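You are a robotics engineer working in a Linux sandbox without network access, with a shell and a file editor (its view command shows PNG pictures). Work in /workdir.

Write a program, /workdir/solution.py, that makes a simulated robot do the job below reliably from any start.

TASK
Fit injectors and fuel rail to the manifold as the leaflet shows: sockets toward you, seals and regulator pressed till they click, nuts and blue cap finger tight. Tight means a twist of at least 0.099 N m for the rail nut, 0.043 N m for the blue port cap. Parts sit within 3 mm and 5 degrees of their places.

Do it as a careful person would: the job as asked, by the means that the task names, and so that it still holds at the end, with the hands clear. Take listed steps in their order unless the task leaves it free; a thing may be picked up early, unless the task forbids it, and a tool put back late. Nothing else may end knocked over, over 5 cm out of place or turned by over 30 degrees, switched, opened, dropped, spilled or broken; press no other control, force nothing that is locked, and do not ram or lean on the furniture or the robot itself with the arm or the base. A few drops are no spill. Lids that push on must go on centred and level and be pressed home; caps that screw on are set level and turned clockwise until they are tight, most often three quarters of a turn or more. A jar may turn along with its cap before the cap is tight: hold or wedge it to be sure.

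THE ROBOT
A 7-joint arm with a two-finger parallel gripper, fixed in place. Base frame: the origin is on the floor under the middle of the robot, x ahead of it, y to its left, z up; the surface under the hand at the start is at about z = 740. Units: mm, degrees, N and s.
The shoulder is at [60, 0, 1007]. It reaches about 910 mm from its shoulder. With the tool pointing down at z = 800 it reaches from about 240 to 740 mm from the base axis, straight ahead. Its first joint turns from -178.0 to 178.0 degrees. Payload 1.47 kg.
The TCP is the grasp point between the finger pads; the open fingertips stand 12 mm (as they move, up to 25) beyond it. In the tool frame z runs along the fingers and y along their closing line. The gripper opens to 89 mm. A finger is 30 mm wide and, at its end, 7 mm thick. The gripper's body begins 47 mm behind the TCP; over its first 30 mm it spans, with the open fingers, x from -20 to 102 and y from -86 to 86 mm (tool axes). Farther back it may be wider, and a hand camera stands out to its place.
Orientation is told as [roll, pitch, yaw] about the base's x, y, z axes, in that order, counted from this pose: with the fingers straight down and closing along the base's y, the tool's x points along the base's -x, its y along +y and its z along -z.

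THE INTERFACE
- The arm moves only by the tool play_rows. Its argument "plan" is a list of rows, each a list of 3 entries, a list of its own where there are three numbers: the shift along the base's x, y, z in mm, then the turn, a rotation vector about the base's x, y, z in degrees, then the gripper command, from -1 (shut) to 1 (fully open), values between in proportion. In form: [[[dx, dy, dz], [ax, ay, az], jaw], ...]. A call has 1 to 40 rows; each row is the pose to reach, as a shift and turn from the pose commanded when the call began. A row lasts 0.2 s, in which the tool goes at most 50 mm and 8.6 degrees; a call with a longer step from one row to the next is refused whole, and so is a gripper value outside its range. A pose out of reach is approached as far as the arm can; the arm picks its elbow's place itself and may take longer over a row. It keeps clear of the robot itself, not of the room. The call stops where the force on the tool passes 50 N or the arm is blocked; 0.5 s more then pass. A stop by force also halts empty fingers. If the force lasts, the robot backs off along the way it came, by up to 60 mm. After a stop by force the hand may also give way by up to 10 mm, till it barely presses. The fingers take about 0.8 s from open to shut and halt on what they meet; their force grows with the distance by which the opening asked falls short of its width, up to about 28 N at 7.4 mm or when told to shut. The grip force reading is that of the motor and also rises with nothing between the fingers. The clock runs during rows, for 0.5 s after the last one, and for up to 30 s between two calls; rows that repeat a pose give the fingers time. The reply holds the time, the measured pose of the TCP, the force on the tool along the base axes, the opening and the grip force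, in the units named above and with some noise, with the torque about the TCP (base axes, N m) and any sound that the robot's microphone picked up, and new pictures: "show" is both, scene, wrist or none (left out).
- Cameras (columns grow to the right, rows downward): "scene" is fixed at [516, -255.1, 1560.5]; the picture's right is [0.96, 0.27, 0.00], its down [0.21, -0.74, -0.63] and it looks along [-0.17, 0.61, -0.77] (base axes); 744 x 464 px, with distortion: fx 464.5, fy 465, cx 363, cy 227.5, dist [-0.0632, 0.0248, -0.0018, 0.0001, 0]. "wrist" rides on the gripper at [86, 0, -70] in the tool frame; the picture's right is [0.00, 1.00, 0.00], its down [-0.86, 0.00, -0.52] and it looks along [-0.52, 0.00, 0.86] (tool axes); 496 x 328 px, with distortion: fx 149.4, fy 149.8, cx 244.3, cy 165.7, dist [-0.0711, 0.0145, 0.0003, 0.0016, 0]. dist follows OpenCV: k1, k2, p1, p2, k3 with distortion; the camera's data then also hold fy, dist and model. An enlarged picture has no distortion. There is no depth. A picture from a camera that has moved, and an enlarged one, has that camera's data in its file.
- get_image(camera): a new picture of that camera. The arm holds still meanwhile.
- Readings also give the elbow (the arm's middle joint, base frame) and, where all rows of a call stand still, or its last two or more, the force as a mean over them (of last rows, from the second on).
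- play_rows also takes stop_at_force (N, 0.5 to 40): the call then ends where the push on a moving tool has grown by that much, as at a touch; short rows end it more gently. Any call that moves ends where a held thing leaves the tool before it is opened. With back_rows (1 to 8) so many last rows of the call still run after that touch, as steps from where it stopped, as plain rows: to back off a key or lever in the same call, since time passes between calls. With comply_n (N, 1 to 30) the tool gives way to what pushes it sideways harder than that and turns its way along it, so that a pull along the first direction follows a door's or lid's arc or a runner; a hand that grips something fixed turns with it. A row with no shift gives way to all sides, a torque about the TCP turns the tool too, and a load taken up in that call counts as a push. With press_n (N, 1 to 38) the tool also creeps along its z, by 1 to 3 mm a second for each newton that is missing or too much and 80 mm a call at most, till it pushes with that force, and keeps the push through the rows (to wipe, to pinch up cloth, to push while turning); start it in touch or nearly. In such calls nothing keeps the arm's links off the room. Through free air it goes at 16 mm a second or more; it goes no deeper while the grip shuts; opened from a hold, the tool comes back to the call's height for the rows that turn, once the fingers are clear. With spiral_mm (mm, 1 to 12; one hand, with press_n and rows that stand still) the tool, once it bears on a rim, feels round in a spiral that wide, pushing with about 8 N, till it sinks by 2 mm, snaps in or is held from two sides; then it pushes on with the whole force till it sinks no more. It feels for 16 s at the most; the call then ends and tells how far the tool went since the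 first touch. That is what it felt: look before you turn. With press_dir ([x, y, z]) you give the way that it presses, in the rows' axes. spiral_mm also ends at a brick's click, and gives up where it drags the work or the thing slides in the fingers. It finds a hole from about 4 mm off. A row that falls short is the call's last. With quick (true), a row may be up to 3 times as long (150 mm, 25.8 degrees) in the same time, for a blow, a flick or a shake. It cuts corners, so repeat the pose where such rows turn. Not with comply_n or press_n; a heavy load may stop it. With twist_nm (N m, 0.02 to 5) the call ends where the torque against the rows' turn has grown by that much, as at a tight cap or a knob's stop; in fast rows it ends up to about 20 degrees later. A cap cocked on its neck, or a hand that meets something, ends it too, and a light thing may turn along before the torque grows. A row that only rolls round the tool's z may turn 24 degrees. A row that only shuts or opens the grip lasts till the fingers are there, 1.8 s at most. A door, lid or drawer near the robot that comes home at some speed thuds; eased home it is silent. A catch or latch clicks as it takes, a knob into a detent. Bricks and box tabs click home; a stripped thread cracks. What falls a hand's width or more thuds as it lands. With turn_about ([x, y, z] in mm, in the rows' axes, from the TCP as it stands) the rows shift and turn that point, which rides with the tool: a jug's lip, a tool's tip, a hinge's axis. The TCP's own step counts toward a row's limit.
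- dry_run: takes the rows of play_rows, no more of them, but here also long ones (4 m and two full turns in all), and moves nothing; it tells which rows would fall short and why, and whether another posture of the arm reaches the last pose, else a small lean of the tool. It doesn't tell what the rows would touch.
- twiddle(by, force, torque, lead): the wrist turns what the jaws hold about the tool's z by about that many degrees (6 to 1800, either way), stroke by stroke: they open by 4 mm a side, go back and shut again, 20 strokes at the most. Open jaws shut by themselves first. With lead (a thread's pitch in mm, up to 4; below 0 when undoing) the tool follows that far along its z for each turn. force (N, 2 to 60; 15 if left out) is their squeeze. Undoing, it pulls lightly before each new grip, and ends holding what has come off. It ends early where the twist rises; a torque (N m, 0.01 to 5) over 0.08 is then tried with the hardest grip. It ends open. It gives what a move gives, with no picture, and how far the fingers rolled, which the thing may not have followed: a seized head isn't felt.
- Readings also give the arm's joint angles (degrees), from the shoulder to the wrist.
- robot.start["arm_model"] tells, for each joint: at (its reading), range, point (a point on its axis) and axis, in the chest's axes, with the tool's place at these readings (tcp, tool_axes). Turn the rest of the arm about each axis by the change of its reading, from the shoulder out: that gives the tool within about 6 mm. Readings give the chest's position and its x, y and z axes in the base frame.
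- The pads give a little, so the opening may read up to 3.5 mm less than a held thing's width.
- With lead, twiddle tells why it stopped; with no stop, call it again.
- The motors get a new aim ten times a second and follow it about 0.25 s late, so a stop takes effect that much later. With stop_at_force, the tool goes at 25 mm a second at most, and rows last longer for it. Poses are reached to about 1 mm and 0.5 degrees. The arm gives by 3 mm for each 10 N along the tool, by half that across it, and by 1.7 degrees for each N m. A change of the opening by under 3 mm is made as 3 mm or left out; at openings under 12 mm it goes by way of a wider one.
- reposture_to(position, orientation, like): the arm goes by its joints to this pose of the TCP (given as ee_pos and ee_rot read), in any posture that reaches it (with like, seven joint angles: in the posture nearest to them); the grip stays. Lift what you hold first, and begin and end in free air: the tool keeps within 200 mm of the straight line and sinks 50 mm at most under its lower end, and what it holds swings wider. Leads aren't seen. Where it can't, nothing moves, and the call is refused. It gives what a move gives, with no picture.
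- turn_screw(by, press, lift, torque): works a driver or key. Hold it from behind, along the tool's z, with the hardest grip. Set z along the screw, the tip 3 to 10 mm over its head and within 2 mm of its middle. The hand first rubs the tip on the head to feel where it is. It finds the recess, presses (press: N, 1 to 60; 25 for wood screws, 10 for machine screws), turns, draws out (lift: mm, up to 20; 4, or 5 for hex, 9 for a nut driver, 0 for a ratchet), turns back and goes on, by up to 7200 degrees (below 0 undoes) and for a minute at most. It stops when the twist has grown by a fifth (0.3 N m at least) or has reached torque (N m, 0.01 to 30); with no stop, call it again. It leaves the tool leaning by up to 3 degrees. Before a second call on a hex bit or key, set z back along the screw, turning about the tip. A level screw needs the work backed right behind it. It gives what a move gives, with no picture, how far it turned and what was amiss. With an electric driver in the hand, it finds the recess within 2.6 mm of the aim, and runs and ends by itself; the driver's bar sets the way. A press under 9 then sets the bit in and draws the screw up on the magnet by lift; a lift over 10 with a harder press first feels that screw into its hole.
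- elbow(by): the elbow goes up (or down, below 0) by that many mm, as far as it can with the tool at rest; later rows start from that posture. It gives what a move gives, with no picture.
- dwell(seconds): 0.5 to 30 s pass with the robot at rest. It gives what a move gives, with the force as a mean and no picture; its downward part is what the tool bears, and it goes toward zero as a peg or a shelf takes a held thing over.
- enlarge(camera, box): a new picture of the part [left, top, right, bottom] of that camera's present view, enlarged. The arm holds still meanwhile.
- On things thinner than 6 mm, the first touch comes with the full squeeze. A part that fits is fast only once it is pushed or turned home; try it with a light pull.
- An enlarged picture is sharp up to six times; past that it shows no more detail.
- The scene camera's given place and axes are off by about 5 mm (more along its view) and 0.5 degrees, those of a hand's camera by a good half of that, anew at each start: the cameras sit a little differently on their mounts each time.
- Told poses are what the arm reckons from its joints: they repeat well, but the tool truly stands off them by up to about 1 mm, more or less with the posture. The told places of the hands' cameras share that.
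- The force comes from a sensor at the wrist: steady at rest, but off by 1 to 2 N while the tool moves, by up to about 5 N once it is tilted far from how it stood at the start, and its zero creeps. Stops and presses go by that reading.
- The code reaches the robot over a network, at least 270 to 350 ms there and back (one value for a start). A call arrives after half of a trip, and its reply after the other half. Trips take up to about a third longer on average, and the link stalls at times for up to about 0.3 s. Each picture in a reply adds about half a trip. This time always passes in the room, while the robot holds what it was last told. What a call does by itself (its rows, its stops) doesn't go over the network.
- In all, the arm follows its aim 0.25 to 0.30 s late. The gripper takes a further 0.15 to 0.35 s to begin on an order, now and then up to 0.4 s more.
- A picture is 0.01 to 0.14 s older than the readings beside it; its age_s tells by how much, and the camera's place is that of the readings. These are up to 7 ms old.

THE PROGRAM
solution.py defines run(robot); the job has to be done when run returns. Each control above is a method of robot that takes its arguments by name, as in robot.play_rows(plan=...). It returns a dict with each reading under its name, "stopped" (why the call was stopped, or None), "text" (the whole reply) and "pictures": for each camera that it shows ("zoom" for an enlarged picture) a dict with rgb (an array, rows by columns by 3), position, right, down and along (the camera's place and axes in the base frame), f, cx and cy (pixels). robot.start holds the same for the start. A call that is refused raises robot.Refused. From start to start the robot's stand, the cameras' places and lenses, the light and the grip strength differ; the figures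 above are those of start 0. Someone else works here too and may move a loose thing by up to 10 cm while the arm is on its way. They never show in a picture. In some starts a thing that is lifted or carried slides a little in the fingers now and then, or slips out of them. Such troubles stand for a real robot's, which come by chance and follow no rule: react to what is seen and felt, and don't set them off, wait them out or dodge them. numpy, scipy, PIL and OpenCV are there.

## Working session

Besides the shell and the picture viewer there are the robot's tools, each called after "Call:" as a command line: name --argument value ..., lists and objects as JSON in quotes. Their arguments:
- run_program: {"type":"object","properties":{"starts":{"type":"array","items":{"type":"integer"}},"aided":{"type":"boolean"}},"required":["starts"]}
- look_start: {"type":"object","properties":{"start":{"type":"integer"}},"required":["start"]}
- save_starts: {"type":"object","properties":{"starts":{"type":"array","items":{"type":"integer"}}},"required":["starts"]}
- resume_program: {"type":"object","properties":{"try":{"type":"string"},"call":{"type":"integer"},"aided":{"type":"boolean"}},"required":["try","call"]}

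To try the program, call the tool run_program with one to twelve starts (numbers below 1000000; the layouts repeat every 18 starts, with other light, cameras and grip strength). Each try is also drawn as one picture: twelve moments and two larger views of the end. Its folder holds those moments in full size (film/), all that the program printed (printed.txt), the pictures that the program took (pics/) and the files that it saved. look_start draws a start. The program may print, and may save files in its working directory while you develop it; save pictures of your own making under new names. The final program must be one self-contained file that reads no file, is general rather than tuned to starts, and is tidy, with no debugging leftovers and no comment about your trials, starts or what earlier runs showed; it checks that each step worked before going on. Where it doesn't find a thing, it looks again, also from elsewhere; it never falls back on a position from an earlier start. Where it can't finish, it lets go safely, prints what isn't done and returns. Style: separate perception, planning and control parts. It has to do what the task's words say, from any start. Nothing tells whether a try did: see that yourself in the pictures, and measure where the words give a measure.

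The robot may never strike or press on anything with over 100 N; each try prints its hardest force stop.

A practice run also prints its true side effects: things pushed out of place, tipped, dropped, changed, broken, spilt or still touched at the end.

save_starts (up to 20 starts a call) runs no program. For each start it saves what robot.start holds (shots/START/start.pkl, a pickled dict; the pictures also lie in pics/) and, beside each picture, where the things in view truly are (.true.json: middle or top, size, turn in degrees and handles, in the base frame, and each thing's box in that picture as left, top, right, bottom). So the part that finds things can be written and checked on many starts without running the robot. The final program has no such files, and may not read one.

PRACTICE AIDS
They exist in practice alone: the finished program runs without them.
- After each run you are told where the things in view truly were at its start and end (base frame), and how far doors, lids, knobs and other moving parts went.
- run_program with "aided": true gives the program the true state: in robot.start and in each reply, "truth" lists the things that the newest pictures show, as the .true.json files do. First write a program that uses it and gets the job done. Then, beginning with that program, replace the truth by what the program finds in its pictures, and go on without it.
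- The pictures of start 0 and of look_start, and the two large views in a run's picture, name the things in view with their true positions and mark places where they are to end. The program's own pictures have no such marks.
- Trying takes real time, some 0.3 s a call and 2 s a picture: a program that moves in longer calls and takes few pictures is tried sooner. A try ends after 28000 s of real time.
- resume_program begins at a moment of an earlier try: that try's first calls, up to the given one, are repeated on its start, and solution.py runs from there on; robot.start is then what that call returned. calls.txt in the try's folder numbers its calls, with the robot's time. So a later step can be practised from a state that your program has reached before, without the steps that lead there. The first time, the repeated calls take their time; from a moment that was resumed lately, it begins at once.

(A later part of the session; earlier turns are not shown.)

View /workdir/v/m.png

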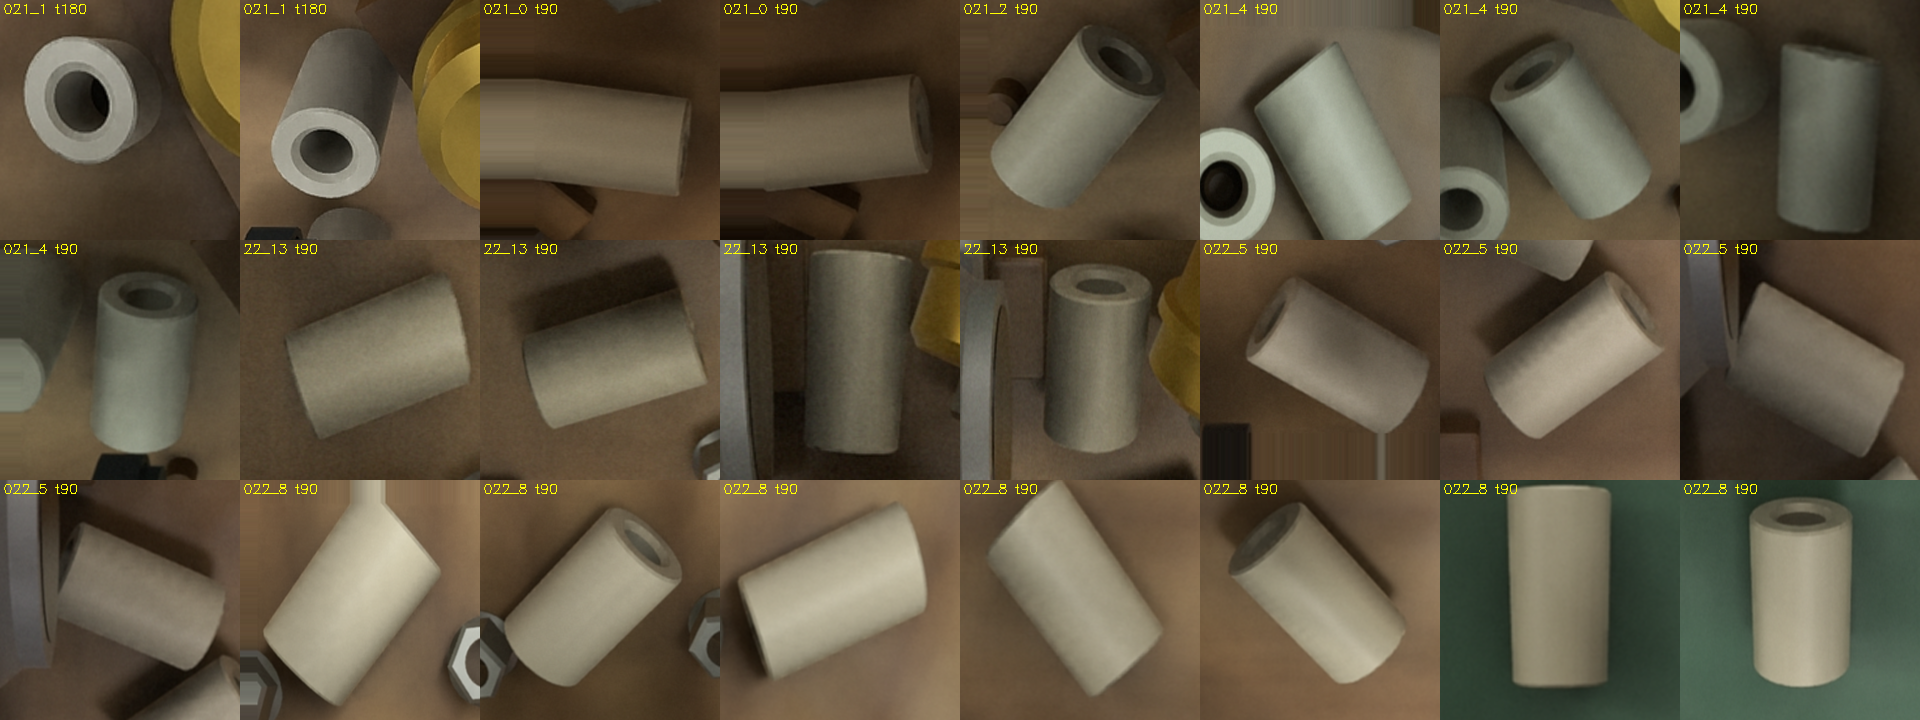

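```bash
cd /workdir && wc -l src/*.py && ls dev runs | head -100
```

```text
  278 src/10_geometry.py
  231 src/20_kit.py
  188 src/30_view.py
  211 src/35_find.py
  320 src/40_plan.py
  184 src/50_arm.py
  353 src/60_fitter.py
 1765 total
dev:
L.py
build.sh
calls.py
dims.py
drop.py
e1.py
e2.py
e3.py
e4.py
e5.py
e6.py
e7.py
e8.py
e9.py
ed.py
ex.py
fitdev.py
hook.py
inhand.py
lib0.py
m0.npy
m1.npy
m_10.npy
m_2.npy
m_5.npy
m_7.npy
man.py
mont.py
plan_test.py
pr.sh
rest.py
show.py
snaps.py
src_v1
src_v2
src_v3
stats.py
t1.py
t10.py
t11.py
t2.py
t3.py
t4.py
t5.py
t6.py
t7.py
t8.py
t9.py
tools.py
x1.py
x2.py
x3.py
x4.py
x5.py
x6.py
x7.py

runs:
002_start0
003_start2
004_start0
005_start0
006_start0
007_start0
008_start0
009_start0
010_start0
011_start0
012_start0
013_start0
013_start1
013_start10
013_start13
013_start15
013_start16
013_start2
013_start3
013_start5
013_start6
013_start7
013_start8
014_start6
015_start1
015_start6
016_start0
016_start1
016_start2
016_start3
016_start4
016_start5
016_start6
016_start7
016_start8
016_start9
017_start5
018_start1
018_start3
018_start5
018_start7
```

```bash
cd /workdir && cat src/10_geometry.py src/20_kit.py
```

```text
"""Fits seals, injectors, spacers, fuel rail, nuts, regulator and port cap to the manifold.

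The file has five parts: geometry, the kit's drawings, perception, planning and control.
Lengths are in mm, angles in degrees, forces in N and torques in N m.
"""
import itertools
import re
from collections import Counter
from contextlib import suppress
from dataclasses import dataclass, field, replace
from functools import cache, cached_property

import cv2
import numpy as np
from scipy.optimize import least_squares
from scipy.spatial.transform import Rotation


# ======================================================================================
# Geometry
# ======================================================================================

UP = np.array([0.0, 0.0, 1.0])


def turn(rotation_vector):
    return Rotation.from_rotvec(np.asarray(rotation_vector, float), degrees=True).as_matrix()


def turn_between(start, end):
    """The rotation vector that takes one orientation to another."""
    return Rotation.from_matrix(end @ start.T).as_rotvec(degrees=True)


def wrapped(angle, period=360.0):
    return (angle + period / 2) % period - period / 2


def unit(vectors):
    return vectors / (np.linalg.norm(vectors, axis=-1, keepdims=True) + 1e-12)


def bearing(vector):
    return float(np.degrees(np.arctan2(vector[1], vector[0])))


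class Pose:
    """A place and an orientation. `a @ b` chains poses, `a @ points` carries points along."""

    def __init__(self, place=(0, 0, 0), axes=None):
        self.place = np.array(place, float)
        self.axes = np.eye(3) if axes is None else np.array(axes, float)

    @staticmethod
    def of(x=0.0, y=0.0, z=0.0, rx=0.0, ry=0.0, rz=0.0):
        return Pose((x, y, z), turn((rx, ry, rz)))

    def __matmul__(self, other):
        if isinstance(other, Pose):
            return Pose(self @ other.place, self.axes @ other.axes)
        return np.asarray(other, float) @ self.axes.T + self.place

    def inverse(self):
        return Pose(-self.place @ self.axes, self.axes.T)

    def shifted(self, shift):
        return Pose(self.place + shift, self.axes)

    def raised(self, height):
        return self.shifted(height * UP)

    def at_height(self, height):
        return self.raised(height - self.place[2])

    @property
    def heading(self):
        return bearing(self.axes[:, 0])

    @property
    def lean(self):
        return float(np.degrees(np.arccos(np.clip(self.axes[2, 2], -1, 1))))


def circle(radius, height, count=48, centre=(0.0, 0.0)):
    """Points on a level circle, and the tangents there."""
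    angles = np.arange(count) * 2 * np.pi / count
    cos, sin = np.cos(angles), np.sin(angles)
    points = np.stack([centre[0] + radius * cos, centre[1] + radius * sin, np.full(count, height)], 1)
    return points, np.stack([-sin, cos, np.zeros(count)], 1)


def line(start, end, spacing=1.0):
    """Points on a straight line, and the tangents there."""
    start, end = np.array(start, float), np.array(end, float)
    count = max(1, int(round(np.linalg.norm(end - start) / spacing)))
    points = start + np.outer((np.arange(count) + 0.5) / count, end - start)
    return points, np.tile(unit(end - start), (count, 1))


def joined(curves):
    points, tangents = zip(*curves)
    return np.concatenate(points), np.concatenate(tangents)


class Lathe:
    """A solid of revolution about z, given by the (radius, height) corners of its section."""

    CELL = 0.1

    def __init__(self, *section, centre=(0.0, 0.0), plain=()):
        """`plain` lists the heights of corners that show as no edge from above."""
        self.section = np.array(section, float)
        self.centre = np.array([*centre, 0.0])
        self.plain = plain
        self.radius = self.section[:, 0].max()
        self.foot, self.top = self.section[:, 1].min(), self.section[:, 1].max()
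        cells = np.round((self.section - [0, self.foot]) / self.CELL).astype(np.int32) + [0, 1]
        filled = np.zeros((cells[:, 1].max() + 2, cells[:, 0].max() + 2), np.uint8)
        cv2.fillPoly(filled, [cells], 1)
        self.filled = cv2.erode(filled, np.ones((3, 3), np.uint8)).astype(bool)

    def contains(self, points):
        points = points - self.centre
        column = np.round(np.hypot(points[..., 0], points[..., 1]) / self.CELL).astype(int)
        row = np.round((points[..., 2] - self.foot) / self.CELL).astype(int) + 1
        rows, columns = self.filled.shape
        return self.filled[np.clip(row, 0, rows - 1), np.minimum(column, columns - 1)]

    def curves(self, eye):
        """The corners' circles and the flanks' outlines as they appear from `eye`."""
        eye = eye - self.centre
        curves = [circle(r, z, int(np.clip(6 * r, 24, 64)), self.centre)
                  for r, z in self.section if r > 0 and (z not in self.plain or eye[2] < z)]
        distance, toward = np.hypot(eye[0], eye[1]), np.arctan2(eye[1], eye[0])
        for (r0, z0), (r1, z1) in zip(self.section, self.section[1:]):
            if z1 - z0 < 1.5 or r0 == 0:
                continue
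            reach = r0 - (r1 - r0) / (z1 - z0) * (z0 - eye[2])
            if abs(reach) < 0.95 * distance:
                for angle in toward + np.array([-1, 1]) * np.arccos(reach / distance):
                    out = np.array([np.cos(angle), np.sin(angle), 0.0])
                    curves.append(line(self.centre + r0 * out + z0 * UP, self.centre + r1 * out + z1 * UP))
        return curves


class Prism:
    """A convex polygon drawn out along z; `pose` sets it in its part."""

    def __init__(self, corners, foot, top, pose=None):
        self.corners, self.foot, self.top = np.array(corners, float), foot, top
        self.pose = pose or Pose()
        sides = unit(np.roll(self.corners, -1, 0) - self.corners)
        self.normals = np.stack([sides[:, 1], -sides[:, 0]], 1)
        self.offsets = (self.normals * self.corners).sum(1)

    @staticmethod
    def box(x, y, z, pose=None):
        return Prism([(x[0], y[0]), (x[1], y[0]), (x[1], y[1]), (x[0], y[1])], *z, pose)

    @staticmethod
    def hexagon(across_flats, foot, top, pose=None):
        angles = np.radians(30 + 60 * np.arange(6))
        return Prism(np.stack([np.cos(angles), np.sin(angles)], 1) * across_flats / np.sqrt(3), foot, top, pose)

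    def contains(self, points):
        points = self.pose.inverse() @ points
        inside = (points[..., :2] @ self.normals.T < self.offsets - 0.1).all(-1)
        return inside & (points[..., 2] > self.foot + 0.1) & (points[..., 2] < self.top - 0.1)

    def rim(self, height):
        return [line((*a, height), (*b, height)) for a, b in zip(self.corners, np.roll(self.corners, -1, 0))]

    def curves(self, eye):
        curves = self.rim(self.foot) + self.rim(self.top) + [line((*a, self.foot), (*a, self.top)) for a in self.corners]
        return [(self.pose @ points, tangents @ self.pose.axes.T) for points, tangents in curves]


class Shape:
    """A part's solids with further edges on them; `screens` hide edges and show none of their own."""

    SIGHT_STEPS = np.concatenate([np.arange(0.4, 6, 0.4), np.arange(6, 70, 1.5)])

    def __init__(self, *solids, edges=(), screens=()):
        self.solids, self.edges, self.screens = list(solids), list(edges), list(screens)

    def outline(self, eye, blocked=None):
        """The edge points that can be seen from `eye`, and the tangents there."""
        points, tangents = joined(self.edges + [c for solid in self.solids for c in solid.curves(eye)])
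        sight = points[:, None] + self.SIGHT_STEPS[:, None] * unit(eye - points)[:, None]
        hidden = np.zeros(len(points), bool) if blocked is None else blocked(sight).any(1)
        for solid in self.solids + self.screens:
            hidden |= solid.contains(sight).any(1)
        return points[~hidden], tangents[~hidden]


class Posed:
    """A shape set at a pose in another frame, and squeezed along that frame's y to a share of its width."""

    def __init__(self, shape, pose, share=1.0):
        self.shape, self.pose, self.scale = shape, pose, np.array([1.0, share, 1.0])

    def outline(self, eye, blocked=None):
        hides = None if blocked is None else lambda sight: blocked(self.pose @ sight * self.scale)
        points, tangents = self.shape.outline(self.pose.inverse() @ (eye / self.scale), hides)
        return self.pose @ points * self.scale, tangents @ self.pose.axes.T * self.scale


@dataclass
class Block:
    """A box that something takes up. With a radius it is grown sideways, so that a point becomes a post."""
    x: tuple
    y: tuple
    z: tuple
    radius: float = 0.0
    pose: Pose = field(default_factory=Pose)

    @staticmethod
    def post(radius, foot, top, x=0.0, y=0.0):
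        return Block((x, x), (y, y), (foot, top), radius)

    @staticmethod
    def pipe(radius, start, end):
        """A post that lies level."""
        span = np.subtract(end, start)
        return Block.post(radius, 0, np.linalg.norm(span)).carried(Pose.of(*start, rz=bearing(span)) @ Pose.of(ry=90))

    @cached_property
    def heights(self):
        """How low and how high it reaches."""
        spans, slopes = np.array([self.x, self.y, self.z], float), self.pose.axes[2]
        half = np.abs(slopes) @ np.ptp(spans, axis=1) / 2 + self.radius * np.hypot(*slopes[:2])
        return (self.pose @ spans.mean(1))[2] + np.array([-half, half])

    def carried(self, pose):
        return replace(self, pose=pose @ self.pose)

    def distance(self, points):
        """How far the points are outside the block; below zero for those inside."""
        def combined(a, b):
            return np.hypot(np.maximum(a, 0), np.maximum(b, 0)) + np.minimum(np.maximum(a, b), 0)

        spans = np.array([self.x, self.y, self.z], float)
        beyond = np.abs(self.pose.inverse() @ points - spans.mean(1)) - np.ptp(spans, axis=1) / 2
        return combined(combined(beyond[..., 0], beyond[..., 1]) - self.radius, beyond[..., 2])

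    def covers(self, points, margin=0.0):
        """Which of the points lie straight over or under the block."""
        levels = np.linspace(*self.heights, 3 if self.pose.lean < 5 else 7)[1:-1]
        return np.any([self.distance(points * (1, 1, 0) + level * UP) < margin for level in levels], axis=0)

    def skin(self, spacing=6.0):
        """Points all over the block's surface."""
        core = np.array([self.x, self.y, self.z], float)
        spans = core + np.outer([1, 1, 0], [-self.radius, self.radius])
        steps = [np.linspace(low, high, int(np.ceil((high - low) / spacing)) + 1) for low, high in spans]
        points = np.stack(np.meshgrid(*steps), -1).reshape(-1, 3)
        points = points[(points[..., None] == spans).any((1, 2))]
        inner = np.clip(points, *core.T)
        reach = np.minimum(np.linalg.norm(points - inner, axis=1, keepdims=True), self.radius)
        return self.pose @ (inner + reach * unit(points - inner))


def gaps_between(blocks, points):
    """For each block, the least distance to any of the points."""
    return np.array([block.distance(points).min() for block in blocks])


def screen_of(blocks, margin=0.0):
    """A function that tells which points lie deeper than the margin in one of the blocks."""
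    def blocked(points):
        middle = points.reshape(-1, 3).mean(0)
        reach = np.linalg.norm(points - middle, axis=-1).max()
        inside = np.zeros(points.shape[:-1], bool)
        for block in blocks:
            if block.distance(middle) < reach:
                inside |= block.distance(points) < -margin
        return inside
    return blocked


# ======================================================================================
# Drawings of the kit and the hand
#
# The manifold's frame has its origin on the board, under the middle of the row of seats,
# with x along that row and y away from the robot. A part's origin is the middle of its foot.
# ======================================================================================

TABLE_HEIGHT = 740.0
BOARD_THICKNESS = 14.0
SEAT_XS, SEAT_TOP = (-126, -42, 42, 126), 61.6
STUD_XS, STUD_Y, STUD_TOP = (-84, 84), 26.0, 153.0
PORT_X, SOCKET_X, RAIL_HOME = -136.0, 136.0, 109.0

BOARD = Block((-290, 290), (-118, 127), (-BOARD_THICKNESS, 0))
TABLE = Block((-900, 900), (-900, 900), (-200, -BOARD_THICKNESS))
FOOTPRINT = Block((-150, 150), (-32, 98), (0, SEAT_TOP))
PLENUM_Y, PLENUM_TOP = 64, 68
MANIFOLD = [
    Block((-150, 150), (-36, -27), (0, 52)),
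    Block.pipe(33, (-150, PLENUM_Y, 35), (150, PLENUM_Y, 35)), Block.pipe(25, (-158, PLENUM_Y, 35), (160, PLENUM_Y, 35)),
    *[Block.pipe(19, (x, -27, 28), (x, 45, 28)) for x in SEAT_XS], *[Block.post(14.7, 30, SEAT_TOP, x) for x in SEAT_XS],
]
STUD_POSTS = [Block.post(radius, 0, top, x, STUD_Y) for x in STUD_XS for radius, top in ((11, 106), (4, STUD_TOP))]
HOLDERS = [
    Block((-279, -249), (-64, 116), (0, 18)), Block((240, 284), (53, 97), (0, 10)),
    *[Block.post(6.5, 0, 10, x, -90) for x in (-126, 126)], *[Block.post(3.5, 0, 10, 205, y) for y in (50, 100)],
    *[Block(x, y, (0, 8)) for x in ((-167, -156), (156, 167)) for y in ((-29, -6), (63, 87))],
    *[Block(x, y, (0, 8)) for x in ((-150, -126), (126, 150)) for y in ((-47, -37), (98, 106))],
]
LEAFLET = [Block((-120, 430), (0.45 * top - 25, 250), (0, top), pose=Pose.of(-260, 170, -14, rz=15.7))
           for top in range(40, 321, 40)]
GROUND = [TABLE, BOARD]
FIXTURES = [*GROUND, *MANIFOLD, *STUD_POSTS, *HOLDERS, *LEAFLET]
SPARE_SPOTS = [*[(x, y, 0) for x in (-255, -210, 210, 255) for y in (-88, -55, -20, 20, 60, 100)],
               *[(x, -88, 0) for x in (-80, -40, 40, 80)]]


def threaded_pin(length, top=0.0, centre=(0.0, 0.0)):
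    section = (0, -length), (4, -length), (4, -2.6), (2.6, 0), (0, 0)
    return Lathe(*np.add(section, (0, top)), centre=centre, plain=(top - length,))


def port_solids(top=0.0, x=0.0):
    return [threaded_pin(10, top, (x, 0)), Prism.hexagon(12.3, top - 14, top - 10, Pose((x, 0, 0)))]


def socket_solid(top=0.0, x=0.0):
    section = (0, -10), (12.75, -10), (12.75, -0.5), (12.3, 0), (7.5, 0), (6.1, -1.3), (6.1, -8), (0, -8)
    return Lathe(*np.add(section, (0, top)), centre=(x, 0), plain=(top - 8,))


def ear_solid(x):
    arc = circle(11, 0, 10, (0, STUD_Y))[0][:6, :2]
    return Prism(np.array([(-13.2, 9), (13.2, 9), *arc]) + (x, 0), 27, 32)


def rail_shape():
    lengthwise = Pose(axes=[[0, 0, 1], [1, 0, 0], [0, 1, 0]])
    section = [(-10, 14), (10, 14), (10, 29.7), (8.2, 31.5), (-8.2, 31.5), (-10, 29.7)]
    return Shape(Prism(section, -154, 154, lengthwise), *map(ear_solid, STUD_XS), *port_solids(46, PORT_X),
                 socket_solid(41.3, SOCKET_X), edges=EAR_HOLES)


EAR_HOLES = [circle(4.5, 32, 32, (x, STUD_Y)) for x in STUD_XS]
RAIL_EARS = Shape(edges=EAR_HOLES + [edge for x in STUD_XS for edge in ear_solid(x).rim(32)[1:]])

# Landmarks that show where parts go; the origin of each is the middle of its top.
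SEAT = Shape(edges=[circle(radius, 0, 64) for radius in (14.65, 12.15)])
STUD = Shape(threaded_pin(11))
PORT = Shape(*port_solids())
SOCKET = Shape(socket_solid())
SEAT_ROW = Shape(edges=[circle(radius, SEAT_TOP, 32, (x, 0)) for x in SEAT_XS for radius in (14.65, 12.15)])


@dataclass
class Repose:
    """A way for a part to rest on a level surface."""
    pose: Pose                  # of the part, from the point on the surface under the middle of its face
    height: float               # of its face
    turns: range                # the headings at which it looks different


@dataclass(eq=False)
class Part:
    name: str
    shape: Shape
    bulk: list                  # blocks that it takes up
    tint: str                   # the colour of its face
    face: Block                 # what it shows from above, at the block's top
    width: float                # between the fingers
    grip_height: float          # of the fingertips above its foot
    waists: list                # the heights, and its widths there, at which it can be gripped from the side
    sway: float                 # how far it may lean and still fall back on its foot
    tumbles: list               # the leans, and rolls about its axis, at which it rests other than upright
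    hole: float = 0.0           # the radius of the hole in its face
    grip_turns: tuple = ()      # the tool's headings against its own at which it can be gripped; any, if none
    keyed: bool = False         # whether it has to face one way in its place
    flips: bool = False         # whether it is the same either way up
    soft: bool = False
    grain: float = 1.0          # how finely to look for its face

    @property
    def top(self):
        return max(block.z[1] for block in self.bulk)

    @property
    def face_height(self):
        return self.face.z[1]

    @cached_property
    def skin(self):
        return np.concatenate([block.skin() for block in self.bulk])

    @cached_property
    def reposes(self):
        reposes = [Repose(Pose(), self.face_height, range(0, 360 if self.keyed else 60 if self.grip_turns else 1, 10))]
        for lean, roll in self.tumbles:
            pose = Pose.of(ry=lean) @ Pose.of(z=-np.mean(self.face.z), rz=roll)
            pose = pose.raised(-min(block.carried(pose).heights[0] for block in self.bulk))
            turns = reposes[0].turns if lean == 180 else range(0, 180 if self.flips else 360, 10)
            reposes.append(Repose(pose, (pose @ (np.mean(self.face.z) * UP))[2] + self.width / 4, turns))
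        return reposes


SEAL = Part(
    "seal", Shape(Lathe((7.1, 0), (10, 0), (11, 1), (11, 11), (10.1, 12), (8.6, 12), (7.1, 10.5), plain=(0,))),
    [Block.post(11, 0, 12)], "black", Block.post(11, 0, 12),
    width=22, grip_height=5.3, waists=[(6, 22)], sway=40, tumbles=[(90, 0), (180, 0)], hole=7, soft=True)
INJECTOR = Part(
    "injector",
    Shape(Lathe((0, 0), (5, 0), (6.5, 2), (6.5, 15.999), (10, 16), (10, 29.5), (10.5, 29.501), (10.5, 46.8), (8, 50),
                (6, 50.001), (6, 60.5), (7.2, 61.5), (7.2, 63), (6, 64), (6, 68), (0, 68), plain=(2, 15.999)),
          Prism.box((-7.5, 7.5), (0, 22), (-4.1, 4.1), Pose.of(0, -21.2, 45.4, rx=-28))),
    [Block.post(6.5, 0, 68), Block.post(10.5, 16, 50),
     Block((-7.5, 7.5), (0, 22), (-4.1, 4.1), pose=Pose.of(0, -21.2, 45.4, rx=-28))],
    "yellow", Block.post(10.5, 33, 45), width=21, grip_height=35.5, waists=[(62, 14), (24, 20), (7, 13)], sway=0,
    tumbles=[(90, 8), (90, 172), (90, -90), (66, 90)], grip_turns=(90,), keyed=True)
SPACER = Part(
    "spacer", Shape(Lathe((4.4, 0), (9, 0), (9, 29.4), (8.5, 30), (5.6, 30), (4.4, 28.7))),
    [Block.post(9, 0, 30)], "cream", Block.post(9, 0, 30),
    width=18, grip_height=14, waists=[(22, 18), (8, 18)], sway=15, tumbles=[(90, 0)], hole=5, flips=True)
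RAIL = Part(
    "rail", rail_shape(),
    [Block((-154, 154), (-10, 10), (14, 32)), Block((-180, -154), (-6, 6), (17, 29)),
     Block.post(4, 32, 46, PORT_X), Block.post(13, 32, 41, SOCKET_X),
     *[Block.post(10, 0, 14, x) for x in SEAT_XS], *[Block((x - 12, x + 12), (10, 37), (27, 32)) for x in STUD_XS]],
    "red", Block((-154, 154), (-10, 10), (14, 31.5)),
    width=20, grip_height=11.3, waists=[(23, 20)], sway=0, tumbles=[], grip_turns=(0, 180), keyed=True, grain=2.5)
NUT_BODY = Prism.hexagon(12.95, 0.8, 10)
NUT = Part(
    "nut", Shape(Lathe((0, 0), (7.87, 0), (7.87, 0.8), (0, 0.8), plain=(0,)), screens=[NUT_BODY],
                 edges=[circle(4.1, 11, 40), circle(4.1, 0, 40), *Prism.hexagon(11.4, 10, 11).rim(11),
                        *NUT_BODY.rim(10), *NUT_BODY.rim(1.7)]),
    [Block.post(7.2, 0, 11)], "steel", Block.post(6.2, 0, 11), width=13, grip_height=3.5, waists=[(5.5, 14)], sway=30,
    tumbles=[(90, 0), (180, 0)], hole=4.2, grip_turns=(30, 90, 150, -30, -90, -150))
REGULATOR = Part(
    "regulator", Shape(Lathe((0, 0), (5, 0), (6, 1), (6, 7.999), (15, 8), (17, 10.5), (17, 19.5), (18.9, 20),
                             (18.9, 22.1), (17, 22.7), (17, 34), (13, 38), (2.5, 38.001), (2.5, 48), (0, 48))),
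    [Block.post(6, 0, 8), Block.post(18, 10, 35), Block.post(13, 35, 38), Block.post(2.5, 38, 48)],
    "gold", Block.post(18, 14, 32),
    width=35, grip_height=22, waists=[(24, 35)], sway=0, tumbles=[(38, 0), (90, 0), (137, 0)])
CAP = Part(
    "blue cap", Shape(Lathe((0, 9), (4, 9), (4, 0), (7.4, 0), (7.4, 15), (0, 15), plain=(9,))),
    [Block.post(8, 0, 15)], "blue", Block.post(8, 2, 13),
    width=16, grip_height=5.2, waists=[(7.5, 16)], sway=30, tumbles=[(90, 0), (180, 0)])


@dataclass
class Snap:
    """A push fit: the fingertips, this far open, press on the part at this height above its foot."""
    opening: float
    height: float


@dataclass
class Thread:
    pitch: float
    torque: float


@dataclass(eq=False)
class Slot:
    name: str
    part: Part
    home: tuple                 # where the part's foot ends, in the manifold's frame
    landmark: Shape
    marks: list                 # where the landmarks are, in the manifold's frame
    entry: float                # how far above home the foot is when the part starts to go on
    rest: float = 0.0           # how far above home it comes to rest before it is pressed or screwed
    fastening: Snap | Thread | None = None


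# The leaflet's steps, in its order.
SLOTS = [
    *[Slot(f"seal {n}", SEAL, (x, 0, 58), SEAT, [(x, 0, SEAT_TOP)], 4, 1, Snap(0, 12))
      for n, x in enumerate(SEAT_XS, 1)],
    *[Slot(f"injector {n}", INJECTOR, (x, 0, 54), SEAL.shape, [(x, 0, 58)], 16) for n, x in enumerate(SEAT_XS, 1)],
    *[Slot(f"spacer {n}", SPACER, (x, STUD_Y, 106), STUD, [(x, STUD_Y, STUD_TOP)], 47)
      for n, x in enumerate(STUD_XS, 1)],
    Slot("rail", RAIL, (0, 0, RAIL_HOME), STUD, [(x, STUD_Y, STUD_TOP) for x in STUD_XS], 17),
    *[Slot(f"nut {n}", NUT, (x, STUD_Y, 141), STUD, [(x, STUD_Y, STUD_TOP)], 12, 7.5, Thread(1.25, 0.15))
      for n, x in enumerate(STUD_XS, 1)],
    Slot("regulator", REGULATOR, (SOCKET_X, 0, 142), SOCKET, [(SOCKET_X, 0, RAIL_HOME + 41.3)], 9, 1, Snap(11, 38)),
    Slot("blue cap", CAP, (PORT_X, 0, 145.5), PORT, [(PORT_X, 0, RAIL_HOME + 46)], 10, 3, Thread(1.0, 0.065)),
]

# Where the hand camera is told to sit in the tool's frame, and the tool's axes when it points down.
CAMERA_PLACE = np.array([86.0, 0.0, -70.0])
TOOL_DOWN = np.diag([-1.0, 1.0, -1.0])
FULL_OPENING, FINGER_ROOM, FINGER_HALF_WIDTH = 89.0, 12.0, 15.0
SHOULDER = np.array([60.0, 0.0, 1007.0])
WRIST_BEHIND, WRIST_ASIDE = 247.0, 76.0
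HAND = [Block((-22, 22), (-58, 58), (-110, -47)), Block((22, 70), (-15, 15), (-100, -65)),
        Block((70, 105), (-17, 17), (-87, -50))]
WRIST = [Block.post(46, -200, -110), Block.post(115, -290, -200)]
LEAST_STRETCH, MOST_STRETCH, MOST_WRIST_ANGLE, MOST_PITCH = 150.0, 628.0, 150.0, 60


def fingertip_reach(opening):
    """How far the fingertips stand beyond the TCP."""
    return float(np.interp(opening, [0, 13, 22, 35, 45, 60, 89], [24, 24.8, 25.2, 24.3, 23.2, 20.9, 11.7]))


def finger_blocks(opening):
    """What the fingers take up, in the tool's frame."""
    tip, half = fingertip_reach(opening), opening / 2
    sections = [(7.5, (tip - 14, tip)), (14, (tip - 40, tip - 14)), (28, (tip - 55, tip - 40)), (41, (-47, tip - 55))]
    return [Block((-FINGER_HALF_WIDTH, FINGER_HALF_WIDTH), y, z) for thickness, z in sections
            for y in ((half, half + thickness), (-half - thickness, -half))]
```

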